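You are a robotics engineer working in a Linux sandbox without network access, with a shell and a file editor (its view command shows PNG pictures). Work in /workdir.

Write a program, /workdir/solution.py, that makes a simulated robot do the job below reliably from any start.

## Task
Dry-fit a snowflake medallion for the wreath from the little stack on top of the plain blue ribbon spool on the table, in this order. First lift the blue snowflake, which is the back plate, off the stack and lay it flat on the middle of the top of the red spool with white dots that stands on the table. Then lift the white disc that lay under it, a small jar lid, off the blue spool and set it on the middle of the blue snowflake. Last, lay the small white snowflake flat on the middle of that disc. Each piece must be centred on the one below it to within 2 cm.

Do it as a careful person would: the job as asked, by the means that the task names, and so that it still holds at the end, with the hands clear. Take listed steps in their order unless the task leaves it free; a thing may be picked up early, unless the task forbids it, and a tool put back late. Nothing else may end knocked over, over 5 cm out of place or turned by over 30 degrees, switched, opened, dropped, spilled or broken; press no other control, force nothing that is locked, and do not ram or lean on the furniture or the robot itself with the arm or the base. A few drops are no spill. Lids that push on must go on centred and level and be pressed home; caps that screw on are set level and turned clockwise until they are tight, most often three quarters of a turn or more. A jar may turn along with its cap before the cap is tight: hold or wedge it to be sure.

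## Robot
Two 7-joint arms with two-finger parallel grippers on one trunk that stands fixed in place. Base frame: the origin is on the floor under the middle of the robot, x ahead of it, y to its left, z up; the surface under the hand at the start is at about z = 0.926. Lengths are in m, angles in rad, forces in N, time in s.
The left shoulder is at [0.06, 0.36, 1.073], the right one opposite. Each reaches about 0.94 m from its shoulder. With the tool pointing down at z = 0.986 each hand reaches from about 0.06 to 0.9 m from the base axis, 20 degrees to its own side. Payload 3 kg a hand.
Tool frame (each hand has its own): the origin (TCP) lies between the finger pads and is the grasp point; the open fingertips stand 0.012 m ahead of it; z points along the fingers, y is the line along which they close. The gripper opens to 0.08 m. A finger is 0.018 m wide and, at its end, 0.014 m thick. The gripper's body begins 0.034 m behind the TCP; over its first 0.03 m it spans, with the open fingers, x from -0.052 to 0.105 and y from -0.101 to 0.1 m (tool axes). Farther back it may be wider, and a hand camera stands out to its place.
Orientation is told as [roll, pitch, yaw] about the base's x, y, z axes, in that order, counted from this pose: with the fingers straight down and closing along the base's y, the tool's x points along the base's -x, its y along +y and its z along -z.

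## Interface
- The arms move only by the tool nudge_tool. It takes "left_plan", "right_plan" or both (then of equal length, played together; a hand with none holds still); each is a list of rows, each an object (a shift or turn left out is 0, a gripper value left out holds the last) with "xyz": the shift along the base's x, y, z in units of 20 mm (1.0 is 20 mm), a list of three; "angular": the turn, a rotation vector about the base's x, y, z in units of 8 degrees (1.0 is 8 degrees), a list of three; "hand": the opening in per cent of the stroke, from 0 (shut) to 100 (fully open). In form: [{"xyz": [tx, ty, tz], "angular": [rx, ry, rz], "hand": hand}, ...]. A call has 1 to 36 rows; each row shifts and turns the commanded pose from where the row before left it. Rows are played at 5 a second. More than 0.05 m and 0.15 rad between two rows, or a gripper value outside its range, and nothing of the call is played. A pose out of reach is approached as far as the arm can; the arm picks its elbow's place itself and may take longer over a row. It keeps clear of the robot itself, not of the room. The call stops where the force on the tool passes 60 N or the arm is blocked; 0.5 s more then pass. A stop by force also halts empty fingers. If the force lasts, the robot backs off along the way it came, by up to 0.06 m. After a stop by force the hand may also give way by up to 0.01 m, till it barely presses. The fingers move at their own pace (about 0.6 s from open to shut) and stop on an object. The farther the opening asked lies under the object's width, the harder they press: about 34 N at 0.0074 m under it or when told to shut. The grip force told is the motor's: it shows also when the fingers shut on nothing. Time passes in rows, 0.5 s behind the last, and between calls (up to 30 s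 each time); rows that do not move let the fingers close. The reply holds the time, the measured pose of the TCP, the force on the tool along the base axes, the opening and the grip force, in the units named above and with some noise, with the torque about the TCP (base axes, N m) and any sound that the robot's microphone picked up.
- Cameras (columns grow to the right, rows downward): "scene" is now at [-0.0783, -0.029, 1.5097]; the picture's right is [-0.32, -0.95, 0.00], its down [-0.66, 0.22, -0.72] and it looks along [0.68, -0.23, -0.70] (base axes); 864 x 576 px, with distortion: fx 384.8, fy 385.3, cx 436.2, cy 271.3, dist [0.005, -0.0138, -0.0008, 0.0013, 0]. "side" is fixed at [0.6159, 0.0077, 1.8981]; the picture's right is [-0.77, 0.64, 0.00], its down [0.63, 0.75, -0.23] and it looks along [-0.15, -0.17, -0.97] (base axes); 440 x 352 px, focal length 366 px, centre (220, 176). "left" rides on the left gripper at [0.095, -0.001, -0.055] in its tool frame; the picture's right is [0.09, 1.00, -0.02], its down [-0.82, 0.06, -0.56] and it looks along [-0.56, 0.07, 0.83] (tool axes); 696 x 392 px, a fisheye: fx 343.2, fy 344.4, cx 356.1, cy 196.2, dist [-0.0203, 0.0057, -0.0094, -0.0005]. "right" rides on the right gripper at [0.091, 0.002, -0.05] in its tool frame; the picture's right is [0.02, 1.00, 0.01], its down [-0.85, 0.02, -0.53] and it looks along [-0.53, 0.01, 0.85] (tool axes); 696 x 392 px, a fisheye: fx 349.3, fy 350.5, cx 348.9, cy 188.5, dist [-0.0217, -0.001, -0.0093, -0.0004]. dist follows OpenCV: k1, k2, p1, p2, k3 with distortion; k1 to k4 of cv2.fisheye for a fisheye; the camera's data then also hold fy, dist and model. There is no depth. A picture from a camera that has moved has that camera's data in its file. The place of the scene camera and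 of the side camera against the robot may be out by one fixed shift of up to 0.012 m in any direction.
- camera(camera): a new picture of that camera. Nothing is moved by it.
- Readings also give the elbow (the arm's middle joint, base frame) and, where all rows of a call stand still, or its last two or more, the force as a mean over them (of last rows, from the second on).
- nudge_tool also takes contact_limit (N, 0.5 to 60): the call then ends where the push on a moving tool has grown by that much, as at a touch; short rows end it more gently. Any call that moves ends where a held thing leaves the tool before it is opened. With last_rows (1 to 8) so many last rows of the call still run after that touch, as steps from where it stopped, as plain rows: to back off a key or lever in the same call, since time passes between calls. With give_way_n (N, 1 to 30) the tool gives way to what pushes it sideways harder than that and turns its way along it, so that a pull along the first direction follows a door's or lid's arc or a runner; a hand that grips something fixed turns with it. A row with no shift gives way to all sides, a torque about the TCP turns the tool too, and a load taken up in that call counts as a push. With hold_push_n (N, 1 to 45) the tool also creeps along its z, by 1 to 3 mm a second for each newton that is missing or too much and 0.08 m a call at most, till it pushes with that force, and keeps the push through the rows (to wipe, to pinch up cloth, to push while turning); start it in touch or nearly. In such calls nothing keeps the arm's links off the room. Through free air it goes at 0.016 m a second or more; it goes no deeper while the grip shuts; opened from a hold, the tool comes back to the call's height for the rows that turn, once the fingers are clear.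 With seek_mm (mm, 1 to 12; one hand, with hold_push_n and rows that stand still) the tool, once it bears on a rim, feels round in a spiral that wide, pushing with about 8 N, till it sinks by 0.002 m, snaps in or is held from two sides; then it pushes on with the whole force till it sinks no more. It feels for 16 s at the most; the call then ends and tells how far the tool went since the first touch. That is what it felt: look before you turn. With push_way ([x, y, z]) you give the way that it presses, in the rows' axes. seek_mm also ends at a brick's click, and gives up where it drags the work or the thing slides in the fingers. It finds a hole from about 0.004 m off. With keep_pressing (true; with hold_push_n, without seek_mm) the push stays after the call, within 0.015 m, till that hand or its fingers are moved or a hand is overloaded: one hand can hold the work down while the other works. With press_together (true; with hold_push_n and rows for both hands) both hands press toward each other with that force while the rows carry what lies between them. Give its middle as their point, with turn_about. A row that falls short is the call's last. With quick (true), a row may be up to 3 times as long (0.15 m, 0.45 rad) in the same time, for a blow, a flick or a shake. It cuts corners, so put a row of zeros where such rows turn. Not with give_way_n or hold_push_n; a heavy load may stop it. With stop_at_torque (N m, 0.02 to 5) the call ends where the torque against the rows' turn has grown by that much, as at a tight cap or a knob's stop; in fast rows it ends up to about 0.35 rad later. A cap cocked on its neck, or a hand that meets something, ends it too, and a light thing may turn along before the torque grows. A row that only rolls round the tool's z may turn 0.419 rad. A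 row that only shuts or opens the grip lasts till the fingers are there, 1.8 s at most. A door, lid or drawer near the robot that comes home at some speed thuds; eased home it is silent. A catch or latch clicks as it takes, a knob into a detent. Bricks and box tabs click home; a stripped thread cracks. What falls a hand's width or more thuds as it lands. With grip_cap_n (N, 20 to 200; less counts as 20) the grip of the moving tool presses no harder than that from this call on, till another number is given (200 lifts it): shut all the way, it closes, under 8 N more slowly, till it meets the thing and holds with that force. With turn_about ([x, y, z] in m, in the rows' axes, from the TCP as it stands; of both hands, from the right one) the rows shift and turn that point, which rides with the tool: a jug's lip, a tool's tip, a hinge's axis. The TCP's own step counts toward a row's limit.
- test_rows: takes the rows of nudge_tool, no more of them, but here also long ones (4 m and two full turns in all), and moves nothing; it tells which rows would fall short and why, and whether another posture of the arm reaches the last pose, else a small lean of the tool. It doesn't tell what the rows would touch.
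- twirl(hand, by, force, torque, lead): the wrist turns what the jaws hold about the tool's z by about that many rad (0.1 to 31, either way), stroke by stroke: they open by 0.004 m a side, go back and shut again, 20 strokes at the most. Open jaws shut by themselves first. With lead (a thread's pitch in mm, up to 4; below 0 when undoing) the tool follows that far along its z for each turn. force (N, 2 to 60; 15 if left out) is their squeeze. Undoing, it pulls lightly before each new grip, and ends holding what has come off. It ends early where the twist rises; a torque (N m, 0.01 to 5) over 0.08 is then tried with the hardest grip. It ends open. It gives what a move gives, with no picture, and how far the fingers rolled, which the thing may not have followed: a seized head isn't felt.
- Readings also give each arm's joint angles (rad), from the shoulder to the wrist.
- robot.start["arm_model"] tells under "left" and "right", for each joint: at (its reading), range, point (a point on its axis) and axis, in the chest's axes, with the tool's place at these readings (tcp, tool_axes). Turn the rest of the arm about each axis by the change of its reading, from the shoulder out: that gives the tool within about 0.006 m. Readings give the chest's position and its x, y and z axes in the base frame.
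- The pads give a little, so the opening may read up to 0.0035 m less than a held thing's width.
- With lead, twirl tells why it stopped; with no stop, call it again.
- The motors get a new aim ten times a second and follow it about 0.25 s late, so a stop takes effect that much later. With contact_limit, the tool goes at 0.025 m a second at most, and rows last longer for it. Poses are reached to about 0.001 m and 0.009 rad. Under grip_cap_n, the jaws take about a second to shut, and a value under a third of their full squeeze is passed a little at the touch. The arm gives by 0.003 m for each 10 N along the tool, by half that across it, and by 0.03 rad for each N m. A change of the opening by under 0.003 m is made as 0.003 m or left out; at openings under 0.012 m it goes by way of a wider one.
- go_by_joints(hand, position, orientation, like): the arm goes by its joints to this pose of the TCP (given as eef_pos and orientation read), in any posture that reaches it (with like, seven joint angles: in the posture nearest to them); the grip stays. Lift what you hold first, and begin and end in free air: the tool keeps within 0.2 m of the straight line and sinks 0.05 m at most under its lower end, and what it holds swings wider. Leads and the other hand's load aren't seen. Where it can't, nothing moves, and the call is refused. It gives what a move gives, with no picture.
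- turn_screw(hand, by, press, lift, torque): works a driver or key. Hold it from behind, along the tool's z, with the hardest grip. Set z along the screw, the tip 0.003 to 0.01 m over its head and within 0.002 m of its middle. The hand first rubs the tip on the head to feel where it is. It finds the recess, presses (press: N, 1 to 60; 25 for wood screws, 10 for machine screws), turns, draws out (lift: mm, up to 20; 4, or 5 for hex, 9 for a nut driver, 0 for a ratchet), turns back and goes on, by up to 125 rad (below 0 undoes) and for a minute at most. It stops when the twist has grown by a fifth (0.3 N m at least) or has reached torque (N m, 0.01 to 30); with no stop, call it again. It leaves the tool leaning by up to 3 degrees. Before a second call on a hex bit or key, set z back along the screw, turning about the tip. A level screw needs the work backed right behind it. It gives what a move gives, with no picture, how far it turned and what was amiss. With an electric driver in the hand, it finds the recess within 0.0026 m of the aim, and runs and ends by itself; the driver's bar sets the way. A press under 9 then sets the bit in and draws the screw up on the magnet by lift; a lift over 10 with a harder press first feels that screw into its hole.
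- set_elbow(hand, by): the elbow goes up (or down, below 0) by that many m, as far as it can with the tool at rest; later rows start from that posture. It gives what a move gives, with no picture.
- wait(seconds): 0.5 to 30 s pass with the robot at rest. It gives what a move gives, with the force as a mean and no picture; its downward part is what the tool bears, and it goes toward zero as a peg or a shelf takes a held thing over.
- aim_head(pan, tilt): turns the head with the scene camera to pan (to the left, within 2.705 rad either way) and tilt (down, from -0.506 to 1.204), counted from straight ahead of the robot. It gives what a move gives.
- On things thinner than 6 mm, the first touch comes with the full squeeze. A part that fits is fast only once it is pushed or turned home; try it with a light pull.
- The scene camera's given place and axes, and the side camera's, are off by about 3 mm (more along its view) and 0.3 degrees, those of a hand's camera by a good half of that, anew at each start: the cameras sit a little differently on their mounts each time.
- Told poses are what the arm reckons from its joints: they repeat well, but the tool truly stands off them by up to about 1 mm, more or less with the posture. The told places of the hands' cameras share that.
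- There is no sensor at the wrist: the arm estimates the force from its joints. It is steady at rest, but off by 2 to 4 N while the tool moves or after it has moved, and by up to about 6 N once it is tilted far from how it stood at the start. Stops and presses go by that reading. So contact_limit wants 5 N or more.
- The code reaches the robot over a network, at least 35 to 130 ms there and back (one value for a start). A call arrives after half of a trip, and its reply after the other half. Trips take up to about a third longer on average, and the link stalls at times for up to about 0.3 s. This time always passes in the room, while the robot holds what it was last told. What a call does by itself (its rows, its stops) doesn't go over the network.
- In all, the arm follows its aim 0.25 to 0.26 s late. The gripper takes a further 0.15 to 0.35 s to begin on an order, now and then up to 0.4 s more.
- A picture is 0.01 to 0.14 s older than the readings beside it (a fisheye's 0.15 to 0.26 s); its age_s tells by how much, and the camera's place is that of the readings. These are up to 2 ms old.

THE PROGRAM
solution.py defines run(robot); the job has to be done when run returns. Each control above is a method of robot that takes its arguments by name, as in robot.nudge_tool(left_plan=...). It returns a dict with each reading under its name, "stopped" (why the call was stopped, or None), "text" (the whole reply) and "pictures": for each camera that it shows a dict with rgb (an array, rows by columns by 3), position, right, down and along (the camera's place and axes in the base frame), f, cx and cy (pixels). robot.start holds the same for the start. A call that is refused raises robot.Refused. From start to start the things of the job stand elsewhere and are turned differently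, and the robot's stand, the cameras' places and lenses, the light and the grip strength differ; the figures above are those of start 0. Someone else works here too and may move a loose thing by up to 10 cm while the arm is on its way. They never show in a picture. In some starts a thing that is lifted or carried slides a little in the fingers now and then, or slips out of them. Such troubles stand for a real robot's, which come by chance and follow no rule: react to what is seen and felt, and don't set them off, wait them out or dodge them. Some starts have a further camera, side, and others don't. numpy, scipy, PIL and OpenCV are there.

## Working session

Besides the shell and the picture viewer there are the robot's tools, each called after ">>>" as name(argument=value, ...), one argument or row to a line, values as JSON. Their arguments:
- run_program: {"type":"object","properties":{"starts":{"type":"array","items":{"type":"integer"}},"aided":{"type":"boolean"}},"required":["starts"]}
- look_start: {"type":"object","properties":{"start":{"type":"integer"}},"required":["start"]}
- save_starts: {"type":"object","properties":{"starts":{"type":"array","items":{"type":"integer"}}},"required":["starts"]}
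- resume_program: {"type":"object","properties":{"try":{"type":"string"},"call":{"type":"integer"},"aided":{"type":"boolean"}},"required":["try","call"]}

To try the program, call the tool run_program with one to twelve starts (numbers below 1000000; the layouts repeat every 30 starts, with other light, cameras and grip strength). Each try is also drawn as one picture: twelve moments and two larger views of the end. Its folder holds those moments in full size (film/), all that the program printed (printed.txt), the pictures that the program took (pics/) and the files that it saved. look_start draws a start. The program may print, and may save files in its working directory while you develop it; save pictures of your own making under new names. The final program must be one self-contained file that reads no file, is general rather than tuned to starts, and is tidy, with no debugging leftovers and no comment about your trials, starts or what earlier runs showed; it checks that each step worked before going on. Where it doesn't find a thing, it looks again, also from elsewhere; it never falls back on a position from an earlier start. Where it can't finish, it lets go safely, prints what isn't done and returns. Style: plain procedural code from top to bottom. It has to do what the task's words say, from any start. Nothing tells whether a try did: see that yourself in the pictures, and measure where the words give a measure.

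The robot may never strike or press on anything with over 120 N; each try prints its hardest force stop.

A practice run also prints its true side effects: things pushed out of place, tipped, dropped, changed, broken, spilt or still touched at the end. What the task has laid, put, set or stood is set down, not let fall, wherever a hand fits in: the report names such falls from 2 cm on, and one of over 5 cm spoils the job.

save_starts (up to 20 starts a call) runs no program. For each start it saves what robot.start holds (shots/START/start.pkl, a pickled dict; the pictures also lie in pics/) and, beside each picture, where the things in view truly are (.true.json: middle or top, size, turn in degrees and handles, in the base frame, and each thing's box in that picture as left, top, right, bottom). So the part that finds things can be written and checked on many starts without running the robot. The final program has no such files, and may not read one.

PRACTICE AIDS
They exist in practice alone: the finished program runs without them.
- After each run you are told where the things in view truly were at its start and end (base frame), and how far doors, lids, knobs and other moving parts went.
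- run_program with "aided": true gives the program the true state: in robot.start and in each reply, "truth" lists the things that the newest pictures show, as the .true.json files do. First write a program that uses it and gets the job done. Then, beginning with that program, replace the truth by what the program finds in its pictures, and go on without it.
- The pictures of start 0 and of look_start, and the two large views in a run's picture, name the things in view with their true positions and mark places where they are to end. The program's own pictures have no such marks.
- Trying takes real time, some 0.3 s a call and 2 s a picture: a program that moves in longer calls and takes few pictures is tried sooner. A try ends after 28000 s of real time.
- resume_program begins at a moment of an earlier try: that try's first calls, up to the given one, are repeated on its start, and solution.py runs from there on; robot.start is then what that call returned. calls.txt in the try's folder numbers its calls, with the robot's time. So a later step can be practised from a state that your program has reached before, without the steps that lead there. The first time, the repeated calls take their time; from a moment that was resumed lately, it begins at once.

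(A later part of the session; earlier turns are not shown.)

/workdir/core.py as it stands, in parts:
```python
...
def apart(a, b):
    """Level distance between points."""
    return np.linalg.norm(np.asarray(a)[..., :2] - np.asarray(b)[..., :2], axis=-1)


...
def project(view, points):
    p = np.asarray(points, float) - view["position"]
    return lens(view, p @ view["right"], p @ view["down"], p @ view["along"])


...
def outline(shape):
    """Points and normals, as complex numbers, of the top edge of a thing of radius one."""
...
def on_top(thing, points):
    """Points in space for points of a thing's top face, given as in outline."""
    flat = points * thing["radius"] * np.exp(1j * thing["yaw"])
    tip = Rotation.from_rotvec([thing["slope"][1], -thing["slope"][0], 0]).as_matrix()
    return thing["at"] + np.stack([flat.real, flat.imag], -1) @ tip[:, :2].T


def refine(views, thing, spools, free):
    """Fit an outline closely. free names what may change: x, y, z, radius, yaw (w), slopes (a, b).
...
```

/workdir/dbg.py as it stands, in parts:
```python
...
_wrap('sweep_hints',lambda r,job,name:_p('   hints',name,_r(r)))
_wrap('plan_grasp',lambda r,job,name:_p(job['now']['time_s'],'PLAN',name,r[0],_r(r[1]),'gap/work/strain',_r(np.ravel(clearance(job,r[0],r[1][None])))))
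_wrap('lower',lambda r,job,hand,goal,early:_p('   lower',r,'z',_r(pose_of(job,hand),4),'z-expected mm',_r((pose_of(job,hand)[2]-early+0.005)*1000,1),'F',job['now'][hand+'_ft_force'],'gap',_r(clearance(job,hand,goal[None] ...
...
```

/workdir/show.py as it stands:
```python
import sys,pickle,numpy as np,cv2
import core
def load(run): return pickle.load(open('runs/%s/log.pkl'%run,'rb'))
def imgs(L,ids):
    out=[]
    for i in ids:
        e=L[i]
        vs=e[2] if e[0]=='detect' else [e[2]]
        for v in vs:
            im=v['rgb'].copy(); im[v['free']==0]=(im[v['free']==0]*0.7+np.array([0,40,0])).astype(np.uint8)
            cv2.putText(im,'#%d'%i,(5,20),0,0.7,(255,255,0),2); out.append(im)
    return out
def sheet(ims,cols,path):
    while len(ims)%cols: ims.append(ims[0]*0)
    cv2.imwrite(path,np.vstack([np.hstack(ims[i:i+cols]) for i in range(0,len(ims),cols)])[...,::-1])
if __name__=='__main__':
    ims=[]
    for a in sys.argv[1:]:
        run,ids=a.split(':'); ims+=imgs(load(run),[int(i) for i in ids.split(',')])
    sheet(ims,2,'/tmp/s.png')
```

```bash
cd /workdir && grep -v "elbow off" runs/035_start0/log.txt | cut -c1-175 | sed -n 8,200p | sed "s/'slope', \[0.0, 0.0\]//; s/gap\/work\/strain//; s/; the commanded.*//"
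```

```text
64.7 PLAN blue snowflake right [0.751, 0.115, 1.019, 3.573, 0.4]  [0.145, -0.012, 0.612]
   shift#4 flake  [inf, inf, inf]
  !! pick the blue snowflake is no longer where it was measured
89.4 detect#5 blue snowflake right aim [0.752, 0.115, 1.018] ([0.6763, 0.0753, 1.0167], 'r', 0.0368, 'sc', 0.67, 2, ) ERR [-0.7, -0.7, -1.3] 0.3 tilt 0
94.7 detect#6 blue snowflake right aim [0.676, 0.075, 1.017] ([0.6772, 0.0762, 1.0185], 'r', 0.0363, 'sc', 0.69, 2, ) ERR [0.2, 0.2, 0.5] -0.2 tilt 0
94.7 PLAN blue snowflake right [0.677, 0.076, 1.022, 0.433, -0.1]  [0.204, -0.012, 0.089]
   shift#7 flake  [-1.0, -0.6, 0.0]
   lower False z [0.6764, 0.0767, 1.0221, 0.433, -0.098] z-expected mm -0.2 F [0.5, -0.9, 1.9] gap [0.204]
   grip 0.0575 32.9 z 1.0222
!! SHIFT red spool blue snowflake [-0.035, 0.063, 0.0]
   lower False z [0.7204, -0.0499, 1.0163, 0.435, -0.1] z-expected mm 2.0 F [-0.3, -1.4, 2.2] gap [0.135]
   shift#8 spool held [inf, inf, inf]
128.4 detect#9 red spool right aim [0.722, -0.05, 1.001] ([0.7571, -0.1138, 0.9998], 'r', 0.0541, 'sc', 0.97, 1, ) ERR [0.1, -0.8, -1.7] 0.1 tilt 0
133.2 detect#10 red spool right aim [0.757, -0.114, 1.0] ([0.7574, -0.1135, 1.0019], 'r', 0.0536, 'sc', 0.85, 2, ) ERR [0.4, -0.5, 0.4] -0.4 tilt 0
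   lower False z [0.7568, -0.1143, 1.016, 0.434, -0.1] z-expected mm 1.3 F [1.8, -1.0, 1.7] gap [0.094]
   shift#11 spool held [-1.3, -0.3, 0.0]
   stays#12 True [0.74, 0.04]
156.6 detect#13 blue snowflake right aim [0.757, -0.114, 1.006] ([0.7573, -0.1136, 1.0035], 'r', 0.0364, 'sc', 0.72, 2, ) ERR [0.3, 0.4, -1.5] -0.1 tilt 0
156.6 detect#14 red spool right aim [0.757, -0.114, 1.002] ([0.7574, -0.1128, 0.9995], 'r', 0.0545, 'sc', 0.92, 2, ) ERR [0.4, 0.2, -2.0] 0.5 tilt 0
163.1 detect#15 lid right aim [0.677, 0.076, 1.018] ([0.6771, 0.0762, 1.0134], 'r', 0.0254, 'sc', 0.95, 2, ) ERR [0.1, 0.2, -1.1] -0.1 tilt 0
!! SHIFT lid True [-0.006, 0.057, 0.0]
163.1 PLAN lid right [0.668, 0.132, 1.017, 3.403, 0.3]  [0.227, -0.012, 0.0]
   shift#16 lid  [inf, inf, inf]
  !! pick the lid is no longer where it was measured
174.0 detect#17 lid right aim [0.671, 0.133, 1.013] ([0.6768, 0.076, 1.0146], 'r', 0.0252, 'sc', 0.97, 2, ) ERR [-0.2, 0.0, 0.1] -0.3 tilt 0
178.4 detect#18 lid right aim [0.677, 0.076, 1.015] ([0.6771, 0.0759, 1.0152], 'r', 0.0252, 'sc', 0.97, 2, ) ERR [0.1, -0.1, 0.7] -0.3 tilt 0
178.4 PLAN lid right [0.676, 0.075, 1.019, 0.611, -0.1]  [0.194, -0.012, 0.047]
   shift#19 lid  [-1.3, -1.1, 0.0]
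   lower False z [0.6759, 0.0753, 1.0194, 0.609, -0.096] z-expected mm 0.3 F [0.5, -1.4, 2.0] gap [0.194]
   grip 0.0496 33.4 z 1.0194
!! SHIFT red spool lid [0.03, 0.062, 0.0]
   lower False z [0.7859, -0.0521, 1.0249, 0.606, -0.199] z-expected mm 1.1 F [0.5, -1.1, 1.8] gap [0.082]
   shift#20 spool held [inf, inf, inf]
211.7 detect#21 red spool right aim [0.787, -0.051, 1.0] None
  SOUND 217.2 heard: thud
  STOP 217.2 stopped in row 9 (right hand): the held thing left the tool
  !! travel the lid slipped out of the fingers
  !! locate the lid slipped out of the fingers
  !! place the lid slipped out of the fingers
225.3 detect#22 lid right aim [0.674, 0.076, 0.93] ([0.6854, 0.0738, 1.0147], 'r', 0.0252, 'sc', 0.94, 2, ) ERR [-0.6, -0.2, 0.2] -0.3 tilt 0
225.3 PLAN lid right [0.682, 0.075, 1.019, 2.793, 0.3]  [0.198, -0.012, 0.0]
   shift#23 lid  [0.7, 0.5, 0.0]
   lower False z [0.6826, 0.075, 1.0186, 2.796, 0.3] z-expected mm -0.1 F [0.3, -0.6, 1.9] gap [0.198]
   grip 0.0496 34.0 z 1.0186
   lower False z [0.7836, -0.0513, 1.0253, 3.142, 0.299] z-expected mm 1.7 F [0.4, -1.2, 1.1] gap [0.087]
   shift#24 spool held [13.2, -1.1, 0.0]
252.4 detect#25 red spool right aim [0.787, -0.051, 1.0] None
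258.1 detect#26 red spool right aim [0.787, -0.051, 1.0] ([0.7566, -0.1132, 1.002], 'r', 0.0534, 'sc', 0.93, 2, ) ERR [-0.4, -0.2, 0.5] -0.6 tilt 0
263.8 detect#27 red spool right aim [0.757, -0.113, 1.002] ([0.7576, -0.1133, 1.0023], 'r', 0.0536, 'sc', 0.84, 2, ) ERR [0.6, -0.3, 0.8] -0.4 tilt 0
   lower False z [0.7552, -0.1135, 1.0288, 2.798, 0.298] z-expected mm 2.4 F [0.0, -0.4, 4.6] gap [0.103]
   shift#28 spool held [0.1, -0.0, 0.0]
   stays#29 True [0.64, 0.21]
280.3 detect#30 lid right aim [0.757, -0.114, 1.02] ([0.7591, -0.1148, 1.0182], 'r', 0.0251, 'sc', 0.95, 2, ) ERR [0.1, 0.2, -0.3] -0.4 tilt 0
280.3 detect#31 red spool right aim [0.758, -0.113, 1.002] ([0.7574, -0.1132, 1.0015], 'r', 0.0538, 'sc', 0.93, 2, ) ERR [0.4, -0.2, 0.0] -0.2 tilt 0
   hints white snowflake [[0.454, -0.314, 0.931], [0.852, 0.055, 0.931], [0.551, -0.179, 0.931]]
290.2 detect#32 white snowflake right aim [0.454, -0.314, 0.931] ([0.4574, -0.3148, 0.9292], 'r', 0.0367, 'sc', 0.91, 2, ) ERR [-0.6, 0.2, -0.8] 0.2 tilt 0
!! SHIFT white snowflake False [0.022, 0.055, 0.0]
290.2 PLAN white snowflake right [0.479, -0.26, 0.934, -0.966, 0.0]  [0.082, -0.019, 0.124]
   shift#33 flake  [inf, inf, inf]
  !! pick the white snowflake is no longer where it was measured
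308.3 detect#34 white snowflake right aim [0.479, -0.26, 0.929] ([0.4566, -0.3143, 0.9308], 'r', 0.0364, 'sc', 0.89, 2, ) ERR [-1.4, 0.7, 0.8] -0.1 tilt 0
313.6 detect#35 white snowflake right aim [0.457, -0.314, 0.931] ([0.4569, -0.3146, 0.9307], 'r', 0.0364, 'sc', 0.89, 2, ) ERR [-1.1, 0.4, 0.7] -0.1 tilt 0
313.6 PLAN white snowflake right [0.457, -0.315, 0.935, -0.965, 0.0]  [0.062, -0.017, 0.135]
   shift#36 flake  [0.3, 0.1, 0.0]
   lower True z [0.4569, -0.3147, 0.9383, -0.969, 0.0] z-expected mm -0.0 F [-1.4, -1.0, 2.7] gap [0.059]
   lower True z [0.4569, -0.3147, 0.9383, -0.96, 0.0] z-expected mm -0.0 F [-0.9, -1.0, 2.5] gap [0.059]
   grip 0.0575 29.9 z 0.9382
!! SHIFT red spool white snowflake [0.022, 0.041, 0.0]
   lower False z [0.7805, -0.0737, 1.0344, 0.264, -0.094] z-expected mm 0.7 F [0.1, -1.6, 1.0] gap [0.085]
   shift#37 spool held [inf, inf, inf]
  STOP 346.0 stopped in row 13 (right hand): the held thing left the tool
  !! travel the white snowflake slipped out of the fingers
  !! locate the white snowflake slipped out of the fingers
  !! place the white snowflake slipped out of the fingers
354.8 detect#38 white snowflake right aim [0.706, -0.083, 0.93] ([0.6468, -0.081, 0.9325], 'r', 0.0366, 'sc', 0.8, 2, ) ERR [-0.2, -0.0, 0.5] 0.1 tilt 180
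360.3 detect#39 white snowflake right aim [0.647, -0.081, 0.933] ([0.6471, -0.0812, 0.9329], 'r', 0.0366, 'sc', 0.9, 2, ) ERR [0.1, -0.2, 0.9] 0.1 tilt 180
360.3 PLAN white snowflake right [0.647, -0.081, 0.938, 0.622, 0.0]  [0.168, -0.015, 0.0]
   shift#40 flake  [-0.8, -0.9, 0.0]
   lower True z [0.6467, -0.0806, 0.9402, 0.625, 0.002] z-expected mm -0.4 F [1.2, -2.5, 2.2] gap [0.166]
   lower True z [0.6477, -0.0808, 0.94, 0.625, 0.002] z-expected mm -0.6 F [1.0, -2.2, 2.1] gap [0.166]
   grip 0.0575 33.3 z 0.94
   lower False z [0.7813, -0.074, 1.0337, 0.628, -0.099] z-expected mm 0.5 F [-1.0, -1.0, 0.9] gap [0.085]
   shift#41 spool held [inf, inf, inf]
399.8 detect#42 red spool right aim [0.78, -0.073, 1.002] None
405.1 detect#43 red spool right aim [0.78, -0.073, 1.002] ([0.7596, -0.1111, 1.0021], 'r', 0.0535, 'sc', 0.92, 2, ) ERR [-0.4, -0.1, 0.6] -0.5 tilt 0
410.9 detect#44 red spool right aim [0.76, -0.111, 1.002] ([0.7606, -0.1112, 1.001], 'r', 0.0539, 'sc', 0.88, 2, ) ERR [0.6, -0.2, -0.5] -0.1 tilt 0
   lower False z [0.7628, -0.1128, 1.0338, 0.623, 0.002] z-expected mm 1.2 F [1.0, -2.1, 1.6] gap [0.094]
   shift#45 spool held [-0.1, -0.1, 0.0]
   stays#46 True [0.7, 0.04]
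432.5 detect#47 white snowflake right aim [0.762, -0.113, 1.023] ([0.762, -0.1132, 1.0226], 'r', 0.0367, 'sc', 0.74, 2, ) ERR [-0.0, -0.2, -0.4] 0.2 tilt 18
432.5 detect#48 red spool right aim [0.761, -0.111, 1.001] ([0.7604, -0.1113, 1.0015], 'r', 0.0539, 'sc', 0.86, 2, ) ERR [0.4, -0.3, -0.0] -0.1 tilt 0
real 518 cpu 54
```

```bash
cd /workdir && ls runs/035_start0 runs/015_start7; cat runs/015_start7/printed.txt | tail -5; python3 - <<'E'
import glob,pickle,numpy as np
N=["spare dotted ribbon spool","spare plain ribbon spool","white snowflake ornament","glue bottle","funnel","white mesh roll"]
for r in sorted(glob.glob('runs/01[0125]_*')+glob.glob('runs/03[35]_*')):
    try: L=pickle.load(open(r+'/log.pkl','rb'))
    except Exception as e: continue
    first={}; out=[]
    for e in L:
        if not isinstance(e[-1],dict): continue
        for n in N:
            if n in e[-1]:
                c=np.array(e[-1][n]['centre']); first.setdefault(n,c)
                d=np.linalg.norm(c-first[n])
                if d>0.006: out.append((n,round(d,3))); first[n]=c
        if e[0]=='shift' and e[1]['shape']=='flake' and 'white snowflake' in e[4]['things']: break
    if out: print(r,out)
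E
```

```text
runs/015_start7:
calls.txt
film
film.png
log.pkl
log.txt
pics
printed.txt
solution.py

runs/035_start0:
calls.txt
film
film.png
log.pkl
log.txt
pics
printed.txt
solution.py
The medallion is stacked.
runs/015_start22 [('spare dotted ribbon spool', np.float64(0.015))]
```

```bash
cd /workdir && for s in 13 1; do echo == $s; grep -E "grip|STOP|SOUND|!!|PLAN|held|stays" runs/035_start$s/log.txt | cut -c1-130 | sed "s/gap\/work\/strain//; s/; the commanded.*//" | grep -v -E '!! (place|locate)'; done
```

```text
== 13
!! SHIFT blue snowflake True [0.001, -0.016, 0.0]
65.4 PLAN blue snowflake left [0.701, 0.128, 0.92, -1.397, 0.5]  [0.043, -0.012, 0.0]
  !! pick the blue snowflake is no longer where it was measured
78.3 PLAN blue snowflake left [0.701, 0.145, 0.919, 0.435, 0.5]  [0.035, -0.012, 0.309]
   grip 0.0525 29.0 z 0.9191
!! SHIFT red spool blue snowflake [0.004, 0.078, 0.0]
  !! travel no clear way for the left hand
   stays#7 True [0.91, 0.12]
124.8 PLAN blue snowflake right [0.578, -0.02, 0.849, 0.971, 0.0]  [0.09, -0.015, 0.077]
   grip 0.0518 28.4 z 0.851
   shift#10 spool held [inf, inf, inf]
  STOP 187.5 stopped in row 3 (right hand): the held thing left the tool
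  !! travel the blue snowflake slipped out of the fingers
200.2 PLAN blue snowflake right [0.794, -0.132, 0.912, 0.043, 0.0]  [0.058, -0.014, 0.524]
   grip 0.0525 29.3 z 0.9171
   shift#19 spool held [-1.0, -3.8, 0.0]
   stays#20 True [0.81, -0.03]
!! SHIFT lid True [-0.015, -0.042, 0.0]
254.6 PLAN lid left [0.685, 0.099, 0.921, -1.396, 0.5]  [0.057, -0.012, 0.0]
  !! pick the lid is no longer where it was measured
276.0 PLAN lid left [0.701, 0.144, 0.922, -0.96, 0.4]  [0.045, -0.012, 0.096]
   grip 0.0449 28.6 z 0.9214
!! SHIFT red spool lid [0.067, 0.013, 0.0]
   stays#28 True [0.73, 0.31]
315.2 PLAN lid right [0.6, 0.002, 0.856, -0.262, 0.3]  [0.06, -0.007, 0.0]
   grip 0.0442 28.6 z 0.8571
   shift#31 spool held [inf, inf, inf]
  STOP 373.0 stopped in row 36 (right hand): the held thing left the tool
  !! travel the lid slipped out of the fingers
386.0 PLAN lid right [0.763, -0.121, 0.924, 0.349, -0.1]  [0.077, -0.007, 0.0]
   grip 0.0449 28.6 z 0.923
   shift#37 spool held [-1.4, -0.4, 0.0]
   stays#38 True [0.44, 0.03]
!! SHIFT white snowflake False [-0.017, -0.009, 0.0]
430.1 PLAN white snowflake right [0.533, -0.07, 0.845, 0.927, 0.0]  [0.13, -0.019, 0.367]
  !! pick the white snowflake is no longer where it was measured
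446.1 PLAN white snowflake right [0.55, -0.06, 0.846, 0.928, 0.0]  [0.131, -0.018, 0.283]
   grip 0.0518 28.8 z 0.8493
!! SHIFT red spool white snowflake [0.013, -0.058, 0.0]
  STOP 467.6 stopped in row 16 (right hand): the held thing left the tool
  !! travel the white snowflake slipped out of the fingers
481.9 PLAN white snowflake right [0.665, -0.14, 0.847, -0.659, 0.0]  [0.045, -0.017, 0.0]
   grip 0.0515 28.8 z 0.8513
   shift#48 spool held [inf, inf, inf]
  STOP 530.0 stopped in row 5 (right hand): the held thing left the tool
  !! lower the white snowflake slipped out of the fingers
== 1
!! SHIFT blue snowflake True [-0.04, -0.023, 0.0]
62.9 PLAN blue snowflake right [0.606, 0.139, 1.04, 3.73, 0.2]  [0.248, -0.012, 0.0]
  !! pick the blue snowflake is no longer where it was measured
93.1 PLAN blue snowflake right [0.647, 0.161, 1.041, 3.734, 0.3]  [0.222, -0.012, 0.0]
   grip 0.0571 32.6 z 1.0415
!! SHIFT red spool blue snowflake [0.003, 0.019, 0.0]
   shift#8 spool held [inf, inf, inf]
   shift#12 spool held [-0.9, -0.4, 0.0]
   stays#13 True [0.79, 0.07]
!! SHIFT lid True [-0.086, -0.008, 0.0]
155.0 PLAN lid right [0.56, 0.155, 1.038, 2.531, 0.2]  [0.288, -0.012, 0.0]
  !! pick the lid is no longer where it was measured
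170.8 PLAN lid right [0.645, 0.161, 1.04, 3.665, 0.3]  [0.224, -0.012, 0.0]
   grip 0.0496 34.2 z 1.0391
!! SHIFT red spool lid [-0.034, 0.007, 0.0]
   shift#21 spool held [21.0, -1.2, 0.0]
   shift#25 spool held [0.4, 0.2, 0.0]
   stays#26 True [0.32, 0.07]
!! SHIFT white snowflake False [0.051, -0.083, 0.0]
235.2 PLAN white snowflake right [0.478, 0.003, 0.952, 0.917, 0.0]  [0.224, -0.019, 0.0]
  !! pick the white snowflake is no longer where it was measured
258.3 PLAN white snowflake right [0.427, 0.086, 0.951, 0.917, 0.0]  [0.314, -0.019, 0.0]
   grip 0.0567 33.3 z 0.9555
!! SHIFT red spool white snowflake [-0.033, 0.046, 0.0]
  STOP 277.3 stopped in row 9 (right hand): the held thing left the tool
  !! travel the white snowflake slipped out of the fingers
290.8 PLAN white snowflake left [0.515, 0.031, 0.954, -0.713, 0.0]  [0.264, -0.016, 0.0]
   grip 0.0569 33.0 z 0.9561
  STOP 323.1 stopped in row 5 (left hand): the held thing left the tool
  !! lower the white snowflake slipped out of the fingers
348.0 PLAN white snowflake right [0.69, 0.069, 0.952, 1.549, -0.1]  [0.104, -0.018, 0.188]
   grip 0.0611 33.3 z 0.9585
   shift#41 spool held [-1.1, -2.8, 0.0]
   stays#42 True [0.58, 0.03]
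```

```bash
cd /workdir && cat > inhand.py <<'E'
import glob,pickle,numpy as np,sys
N=["blue snowflake ornament","white jar lid","white snowflake ornament"]
for r in sys.argv[1:]:
    L=pickle.load(open('runs/'+r+'/log.pkl','rb')); print(r)
    for i,e in enumerate(L):
        if e[0] not in('detect','shift'): continue
        if e[0]=='detect' and not e[2]: continue
        v=e[2][-1] if e[0]=='detect' else e[2]
        for n in N:
            t=e[-1].get(n)
            if not t: continue
            d=np.array(t['centre'])-v['position']
            if np.linalg.norm(d)<0.125: print('  ',i,n[:12],np.round(np.array([v['right'],v['down'],v['along']])@d*1000,1),'tilt',t['tilt'])
E
python3 inhand.py 035_start0 035_start13 035_start1 035_start6
```

```text
035_start0
   8 blue snowfla [-5.4 47.  96.7] tilt 0
   9 blue snowfla [-5.2 47.1 96.1] tilt 17
   10 blue snowfla [-4.7 46.6 96.9] tilt 40
   11 blue snowfla [-4.9 46.8 96.3] tilt 0
   20 blue snowfla [-38.   -8.3  66.7] tilt 0
   20 white jar li [ -5.3  44.6 101.1] tilt 4
   21 white jar li [ -4.8  42.2 104. ] tilt 20
   22 white jar li [ 71.4 -39.9  86.4] tilt 0
   24 white jar li [ -5.3  44.  101.7] tilt 0
   25 white jar li [ -5.1  44.1 100.9] tilt 6
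   26 white jar li [ -4.6  43.2 104. ] tilt 15
   27 white jar li [ -5.3  44.  104.6] tilt 12
   28 blue snowfla [ -5.4  41.8 116.3] tilt 0
   28 white jar li [ -4.7  43.7 104.4] tilt 6
   37 blue snowfla [-36.9   4.   96.5] tilt 0
   37 white jar li [-38.5  10.8  90.4] tilt 0
   37 white snowfl [ -4.9  45.8 100.3] tilt 5
   38 blue snowfla [-37.  -41.8  79.7] tilt 0
   38 white jar li [-37.2 -38.9  70.9] tilt 0
   39 blue snowfla [-62.9 -90.7  52.5] tilt 0
   39 white jar li [-63.  -87.8  43.7] tilt 0
   41 blue snowfla [-22.1  -0.2  91.5] tilt 0
   41 white jar li [-24.3   6.1  85. ] tilt 0
   41 white snowfl [-5.5 44.8 99.5] tilt 174
   42 white snowfl [-4.8 43.8 99.3] tilt 169
   43 white snowfl [-5.5 43.9 99.1] tilt 146
   44 white snowfl [-4.9 44.5 99.6] tilt 168
   45 blue snowfla [ -2.7  32.3 116.7] tilt 0
   45 white jar li [ -4.8  37.9 109.6] tilt 0
   45 white snowfl [-4.9 44.2 99.4] tilt 180
035_start13
   9 white snowfl [  5.5 -17.2 106.2] tilt 0
   10 blue snowfla [  3.7  40.5 106.2] tilt 4
   11 blue snowfla [  3.9  40.7 106. ] tilt 21
   12 blue snowfla [  3.8  41.1 106.3] tilt 21
   13 blue snowfla [  3.5  39.3 105. ] tilt 47
   14 blue snowfla [  3.9  39.2 106.2] tilt 47
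   19 blue snowfla [  3.1  41.5 103.3] tilt 1
   31 white jar li [  4.   44.6 112. ] tilt 10
   32 white jar li [  3.8  44.4 112. ] tilt 16
   33 white jar li [  3.9  43.7 112.1] tilt 15
   37 blue snowfla [  5.   34.3 114. ] tilt 0
   37 white jar li [  3.4  42.2 103.8] tilt 6
   48 blue snowfla [50.3  1.8 98.6] tilt 0
   48 white jar li [49.5  7.3 92.7] tilt 0
   48 white snowfl [  3.9  41.7 107.2] tilt 180
   49 white snowfl [  3.6  42.2 107.5] tilt 145
   50 white snowfl [  3.3  42.3 106.4] tilt 146
   51 blue snowfla [-72.5 -20.8  98.1] tilt 0
   51 white jar li [-73.  -20.7  90. ] tilt 0
   51 white snowfl [-69.2 -13.   84.2] tilt 180
035_start1
   4 blue snowfla [  8.  -22.2 113.8] tilt 0
   4 white jar li [  8.2 -25.6 121. ] tilt 0
   8 blue snowfla [ 7.9 37.8 98.1] tilt 0
   9 blue snowfla [ 7.8 37.4 98.8] tilt 8
   10 blue snowfla [ 7.6 37.4 98.5] tilt 19
   11 blue snowfla [ 7.6 37.2 98.6] tilt 8
   12 blue snowfla [ 7.6 37.4 98.5] tilt 2
   21 blue snowfla [ 23.4   0.  104.6] tilt 0
   21 white jar li [  7.7  33.5 103.4] tilt 0
   22 white jar li [  8.2  32.4 106.9] tilt 6
   23 white jar li [  7.6  32.1 106.2] tilt 5
   24 white jar li [  7.7  32.5 106.9] tilt 5
   25 blue snowfla [  8.9  28.8 116.1] tilt 0
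   25 white jar li [  7.6  31.9 106.6] tilt 2
   40 white jar li [-84.2 -50.1  75.8] tilt 0
   41 white snowfl [  5.4  44.3 112.6] tilt 178
035_start6
   8 blue snowfla [-1.3 38.3 94.4] tilt 0
   9 blue snowfla [-2.4 37.9 94.3] tilt 0
   10 blue snowfla [-2.  38.  94.7] tilt 0
   11 blue snowfla [-2.1 37.4 94.1] tilt 0
   20 white jar li [-2.1 37.9 95.4] tilt 0
   21 white jar li [-1.9 37.2 94.9] tilt 6
   22 blue snowfla [ -0.3  29.  107.6] tilt 0
   22 white jar li [-1.7 38.1 95.8] tilt 0
   29 white snowfl [  0.4  21.  121.5] tilt 0
   30 blue snowfla [-54.4 -20.4  90.3] tilt 0
   30 white jar li [-55.4 -17.5  82.8] tilt 0
   30 white snowfl [-1.7 37.1 97. ] tilt 0
   31 white snowfl [-1.5 37.4 96.5] tilt 34
   32 white snowfl [-1.4 36.8 97. ] tilt 0
   33 blue snowfla [  0.2  27.  115.7] tilt 0
   33 white jar li [ -0.8  30.  108.2] tilt 0
   33 white snowfl [-2.  37.3 96.3] tilt 0
```

```bash
cd /workdir && grep -v "elbow off" runs/035_start4/log.txt | cut -c1-175 | sed -n 14,200p | sed "s/'slope', \[0.0, 0.0\]//; s/gap\/work\/strain//; s/; the commanded.*//"
```

```text
   shift#7 flake  [0.2, 0.8, 0.0]
   lower False z [0.6897, 0.1316, 0.9765, 3.6342, 0.199] z-expected mm 0.2 F [-0.8, 0.1, 0.7] gap [0.189]
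   grip 0.0549 31.6 z 0.9765
!! SHIFT red spool blue snowflake [-0.022, 0.062, 0.0]
   lower False z [0.7037, -0.0236, 0.9738, 3.6352, 0.197] z-expected mm 1.0 F [-1.1, 0.4, 0.6] gap [0.15]
   shift#8 spool held [inf, inf, inf]
127.7 detect#9 red spool right aim [0.705, -0.024, 0.959] ([0.7262, -0.0857, 0.9572], 'r', 0.0507, 'sc', 0.86, 2, ) ERR [-1.8, -0.7, -0.8] -0.3 tilt 0
132.1 detect#10 red spool right aim [0.726, -0.086, 0.957] ([0.7272, -0.0856, 0.9585], 'r', 0.0504, 'sc', 0.94, 2, ) ERR [-0.8, -0.6, 0.5] -0.6 tilt 0
   lower False z [0.7258, -0.0861, 0.9739, 3.4632, 0.197] z-expected mm 1.8 F [-0.6, -0.5, 0.4] gap [0.117]
   shift#11 spool held [0.4, 0.5, 0.0]
   stays#12 True [0.78, 0.01]
150.7 detect#13 blue snowflake right aim [0.727, -0.086, 0.963] ([0.7274, -0.0863, 0.9613], 'r', 0.034, 'sc', 0.76, 2, ) ERR [-0.6, -0.3, -0.7] -1.0 tilt 0
150.7 detect#14 red spool right aim [0.727, -0.086, 0.959] ([0.7271, -0.0855, 0.9577], 'r', 0.0507, 'sc', 0.82, 2, ) ERR [-0.9, -0.5, -0.3] -0.3 tilt 0
157.4 detect#15 lid right aim [0.691, 0.133, 0.974] ([0.6908, 0.1322, 0.9696], 'r', 0.0238, 'sc', 0.97, 2, ) ERR [-1.2, 0.2, -0.4] -0.7 tilt 0
!! SHIFT lid True [0.034, -0.079, 0.0]
157.4 PLAN lid right [0.723, 0.053, 0.974, 3.578, 0.2]  [0.156, -0.012, 0.0]
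   shift#16 lid  [inf, inf, inf]
  !! pick the lid is no longer where it was measured
168.8 detect#17 lid right aim [0.725, 0.054, 0.97] ([0.6913, 0.1317, 0.9688], 'r', 0.0238, 'sc', 0.97, 2, ) ERR [-0.7, -0.3, -1.2] -0.7 tilt 0
173.8 detect#18 lid right aim [0.691, 0.132, 0.969] ([0.6903, 0.1324, 0.9684], 'r', 0.024, 'sc', 0.97, 2, ) ERR [-1.7, 0.4, -1.6] -0.5 tilt 0
173.8 PLAN lid right [0.689, 0.131, 0.972, 3.752, 0.2]  [0.189, -0.012, 0.374]
   shift#19 lid  [-0.6, 0.6, 0.0]
   lower False z [0.6887, 0.1312, 0.9726, 3.7522, 0.197] z-expected mm 0.1 F [-1.0, -0.9, -1.5] gap [0.189]
   grip 0.0474 30.8 z 0.9724
!! SHIFT red spool lid [-0.03, 0.078, 0.0]
   lower False z [0.6947, -0.0089, 0.9825, 3.5832, 0.199] z-expected mm 1.3 F [-1.8, -0.8, 0.2] gap [0.164]
   shift#20 spool held [inf, inf, inf]
200.3 detect#21 red spool right aim [0.697, -0.007, 0.958] ([0.7262, -0.0858, 0.9569], 'r', 0.0508, 'sc', 0.8, 2, ) ERR [-1.8, -0.8, -1.1] -0.2 tilt 0
204.7 detect#22 red spool right aim [0.726, -0.086, 0.957] ([0.727, -0.0855, 0.9578], 'r', 0.0506, 'sc', 0.93, 2, ) ERR [-1.0, -0.5, -0.2] -0.4 tilt 0
   lower False z [0.7254, -0.0863, 0.9822, 3.4072, 0.192] z-expected mm 0.9 F [-0.8, 0.1, 0.5] gap [0.123]
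   shift#23 spool held [-0.1, 0.4, 0.0]
   stays#24 True [0.52, 0.09]
222.7 detect#25 lid right aim [0.727, -0.086, 0.974] ([0.7212, -0.0891, 0.9739], 'r', 0.0237, 'sc', 0.97, 2, ) ERR [-0.8, -0.1, -0.1] -0.8 tilt 0
222.7 detect#26 red spool right aim [0.727, -0.086, 0.958] ([0.7273, -0.0856, 0.9585], 'r', 0.0504, 'sc', 0.81, 2, ) ERR [-0.7, -0.6, 0.5] -0.6 tilt 0
   hints white snowflake [[0.418, -0.125, 0.891], [0.591, -0.115, 0.891], [0.596, 0.094, 0.891]]
234.2 detect#27 white snowflake right aim [0.418, -0.125, 0.891] ([0.4209, -0.127, 0.8908], 'r', 0.0342, 'sc', 0.9, 2, ) ERR [-1.1, -1.0, 0.8] -0.8 tilt 0
!! SHIFT white snowflake False [0.051, -0.02, 0.0]
234.2 PLAN white snowflake right [0.472, -0.147, 0.896, -0.902, 0.0]  [0.028, -0.017, 0.344]
   shift#28 flake  [inf, inf, inf]
  !! pick the white snowflake is no longer where it was measured
255.9 detect#29 white snowflake right aim [0.472, -0.147, 0.891] ([0.4207, -0.1265, 0.8888], 'r', 0.0347, 'sc', 0.91, 2, ) ERR [-1.3, -0.5, -1.2] -0.3 tilt 
261.2 detect#30 white snowflake right aim [0.421, -0.126, 0.889] ([0.4207, -0.1267, 0.8889], 'r', 0.0346, 'sc', 0.9, 2, ) ERR [-1.3, -0.7, -1.1] -0.4 tilt 0
261.2 PLAN white snowflake right [0.421, -0.127, 0.894, -0.9, 0.0]  [0.06, -0.019, 0.426]
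   shift#31 flake  [0.5, -1.2, 0.0]
   lower True z [0.4206, -0.1275, 0.8984, -0.904, 0.004] z-expected mm 1.6 F [-0.7, 0.4, 2.5] gap [0.056]
   lower True z [0.4209, -0.126, 0.8983, -0.904, 0.002] z-expected mm 1.5 F [-0.6, 0.5, 0.9] gap [0.056]
   grip 0.0547 30.9 z 0.8983
!! SHIFT red spool white snowflake [-0.033, 0.011, 0.0]
   lower False z [0.689, -0.0774, 0.9919, -0.904, 0.005] z-expected mm 0.8 F [-1.3, -0.8, 1.2] gap [0.117]
   shift#32 spool held [-1.3, -0.9, 0.0]
   stays#33 True [0.32, 0.04]
299.4 detect#34 white snowflake right aim [0.689, -0.078, 0.979] ([0.6573, -0.0458, 0.8923], 'r', 0.0344, 'sc', 0.87, 2, ) ERR [-1.7, 0.2, 0.3] -0.6 tilt 0
309.7 detect#35 white snowflake right aim [0.657, -0.046, 0.892] ([0.6578, -0.0461, 0.8906], 'r', 0.0345, 'sc', 0.9, 2, ) ERR [-1.2, -0.1, -1.4] -0.5 tilt 0
309.7 PLAN white snowflake left [0.641, -0.052, 0.895, -2.792, 0.1]  [0.115, -0.018, 0.0]
   shift#36 flake  [0.2, 0.3, 0.0]
   lower True z [0.6406, -0.0521, 0.9003, -2.794, 0.101] z-expected mm 1.0 F [1.9, -1.8, -1.0] gap [0.112]
   lower True z [0.6412, -0.053, 0.9002, -2.792, 0.096] z-expected mm 0.9 F [0.9, -0.1, -1.5] gap [0.112]
   grip 0.0394 31.4 z 0.9004
  !! pick the fingers didn't close on the white snowflake
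348.5 detect#37 white snowflake left aim [0.658, -0.046, 0.891] ([0.6618, -0.0437, 0.8905], 'r', 0.0346, 'sc', 0.9, 2, ) ERR [-1.2, 0.3, -1.5] -0.4 tilt 0
348.5 PLAN white snowflake left [0.661, -0.044, 0.893, -3.266, 0.2]  [0.103, -0.022, 0.056]
   shift#38 flake  [0.1, 0.7, 0.0]
   lower True z [0.6608, -0.0429, 0.9009, -3.2642, 0.203] z-expected mm 1.1 F [-0.5, 0.3, 1.8] gap [0.101]
   lower True z [0.6604, -0.0441, 0.9008, -3.2632, 0.202] z-expected mm 1.0 F [-0.5, 1.1, 0.6] gap [0.101]
   grip 0.0547 31.5 z 0.9008
374.3 detect#39 lid left aim [0.689, -0.078, 0.974] ([0.7226, -0.0908, 0.9734], 'r', 0.0239, 'sc', 0.97, 2, ) ERR [-1.4, -0.8, -0.6] -0.6 tilt 0
379.4 detect#40 lid left aim [0.723, -0.091, 0.973] ([0.7228, -0.0905, 0.9737], 'r', 0.0239, 'sc', 0.97, 2, ) ERR [-1.2, -0.5, -0.3] -0.6 tilt 0
379.4 detect#41 red spool left aim [0.726, -0.085, 0.958] ([0.7297, -0.0876, 0.9579], 'r', 0.0507, 'sc', 0.84, 2, ) ERR [-1.3, 0.4, -0.1] -0.3 tilt 0
   lower False z [0.7221, -0.09, 0.9927, -3.6112, 0.206] z-expected mm 1.1 F [0.4, 0.5, 0.1] gap [0.133]
   shift#42 spool held [-0.1, -0.5, 0.0]
   stays#43 True [0.65, 0.01]
396.4 detect#44 white snowflake left aim [0.723, -0.091, 0.978] ([0.7237, -0.0902, 0.9764], 'r', 0.035, 'sc', 0.83, 2, ) ERR [-0.3, -0.2, -1.6] -0.0 tilt 0
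396.4 detect#45 red spool left aim [0.73, -0.088, 0.958] ([0.7301, -0.0873, 0.9565], 'r', 0.0511, 'sc', 0.73, 2, ) ERR [-0.9, 0.7, -1.5] 0.1 tilt 0
real 508 cpu 54
```

```bash
cd /workdir && python3 - <<'E'
import pickle,numpy as np,cv2,core
from show import load,sheet
ims=[]
for run,i in (('035_start4',32),('035_start4',42),('035_start0',24),('035_start1',21)):
    e=load(run)[i]; th,v=e[1],e[2]
    sp=[e[4]['things'][n] for n in core.SPOOLS]
    here=core.refine([v],th,sp,'xyw'); print(run,i,here['score'],here['shown_by'],here['at']-th['at'])
    im=v['rgb'].copy(); im[v['free']==0]=(im[v['free']==0]*0.7+np.array([0,40,0])).astype(np.uint8)
    for p in core.project(v,core.on_top(here,core.outline('spool')[0][::4])): cv2.circle(im,(int(p[0]),int(p[1])),1,(255,255,0),-1)
    ims.append(im)
sheet(ims,2,'/tmp/s.png')
E
```

```text
035_start4 32 0.31571624821290956 1 [-0.0012611  -0.00089085  0.        ]
035_start4 42 0.7447738908383263 1 [-7.88917542e-05 -5.08419037e-04  0.00000000e+00]
035_start0 24 0.12116221686908345 1 [-6.27075195e-04 -2.68554687e-06  0.00000000e+00]
035_start1 21 0.12722659318051302 1 [-0.00038184 -0.00299805  0.        ]
```

View /tmp/s.png

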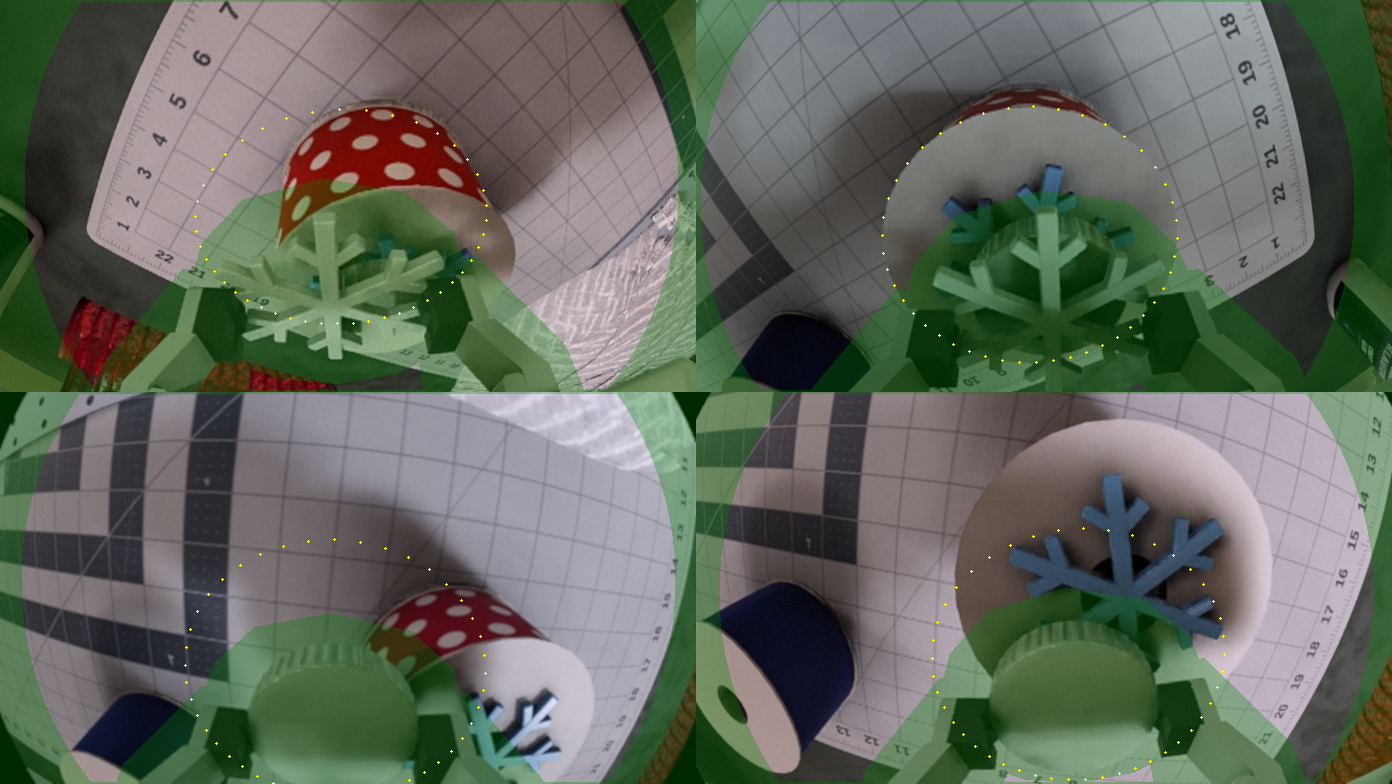

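```bash
cd /workdir && cat > t8.py <<'E'
import pickle,numpy as np,cv2,core,glob
from multiprocessing import Pool
N={'spool':["spare dotted ribbon spool"],'lid':["white jar lid"],'flake':["blue snowflake ornament","white snowflake ornament"]}
def f(r):
    L=pickle.load(open(r+'/log.pkl','rb')); out=[]
    for i,e in enumerate(L):
        if e[0]!='shift': continue
        th,v=e[1],e[2]; sp=[e[4]['things'][n] for n in core.SPOOLS]
        here=core.refine([v],th,sp,'xyw')
        off=min(core.apart(e[-1][n]['centre'],th['at']) for n in N[th['shape']] if n in e[-1])
        out.append((th['shape'],off<0.007,round(float(here['score']),2),r[5:]+':%d'%i))
    return out
if __name__=='__main__':
    R=sum(Pool(4).map(f,glob.glob('runs/03[235]_*')),[])
    for sh in N:
        for ok in (True,False):
            x=sorted((s,n) for a,b,s,n in R if a==sh and b==ok)
            print(sh,ok,len(x),[s for s,_ in x]); print('    ',x[:3] if ok else x[-3:])
E
python3 t8.py
```

```text
spool True 41 [0.45, 0.47, 0.48, 0.57, 0.62, 0.64, 0.68, 0.69, 0.69, 0.7, 0.7, 0.7, 0.71, 0.72, 0.72, 0.73, 0.74, 0.74, 0.74, 0.75, 0.77, 0.77, 0.77, 0.77, 0.77, 0.78, 0.79, 0.79, 0.79, 0.79, 0.8, 0.8, 0.8, 0.81, 0.82, 0.83, 0.83, 0.85, 0.87, 0.91, 0.91]
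     [(0.45, '033_start28:13'), (0.47, '033_start28:19'), (0.48, '032_start28:5')]
spool False 19 [-0.1, -0.07, -0.04, -0.0, 0.0, 0.01, 0.01, 0.03, 0.06, 0.06, 0.07, 0.08, 0.12, 0.13, 0.13, 0.14, 0.16, 0.21, 0.32]
     [(0.16, '035_start13:31'), (0.21, '035_start6:20'), (0.32, '035_start4:32')]
lid True 16 [0.26, 0.41, 0.59, 0.69, 0.83, 0.93, 0.93, 0.94, 0.95, 0.96, 0.96, 0.96, 0.96, 0.97, 0.98, 0.99]
     [(0.26, '033_start28:10'), (0.41, '033_start28:12'), (0.59, '035_start13:36')]
lid False 6 [0.07, 0.09, 0.09, 0.09, 0.13, 0.26]
     [(0.09, '035_start8:14'), (0.13, '035_start0:16'), (0.26, '035_start4:16')]
flake True 39 [0.56, 0.56, 0.66, 0.69, 0.7, 0.7, 0.71, 0.73, 0.74, 0.74, 0.74, 0.75, 0.75, 0.75, 0.76, 0.76, 0.77, 0.77, 0.78, 0.79, 0.79, 0.8, 0.83, 0.83, 0.86, 0.87, 0.87, 0.88, 0.88, 0.88, 0.88, 0.89, 0.89, 0.89, 0.89, 0.89, 0.9, 0.9, 0.9]
     [(0.56, '032_start28:4'), (0.56, '033_start28:4'), (0.66, '032_start12:5')]
flake False 12 [0.01, 0.02, 0.03, 0.04, 0.04, 0.04, 0.06, 0.07, 0.09, 0.1, 0.15, 0.19]
     [(0.1, '035_start13:42'), (0.15, '035_start1:4'), (0.19, '035_start6:27')]
```

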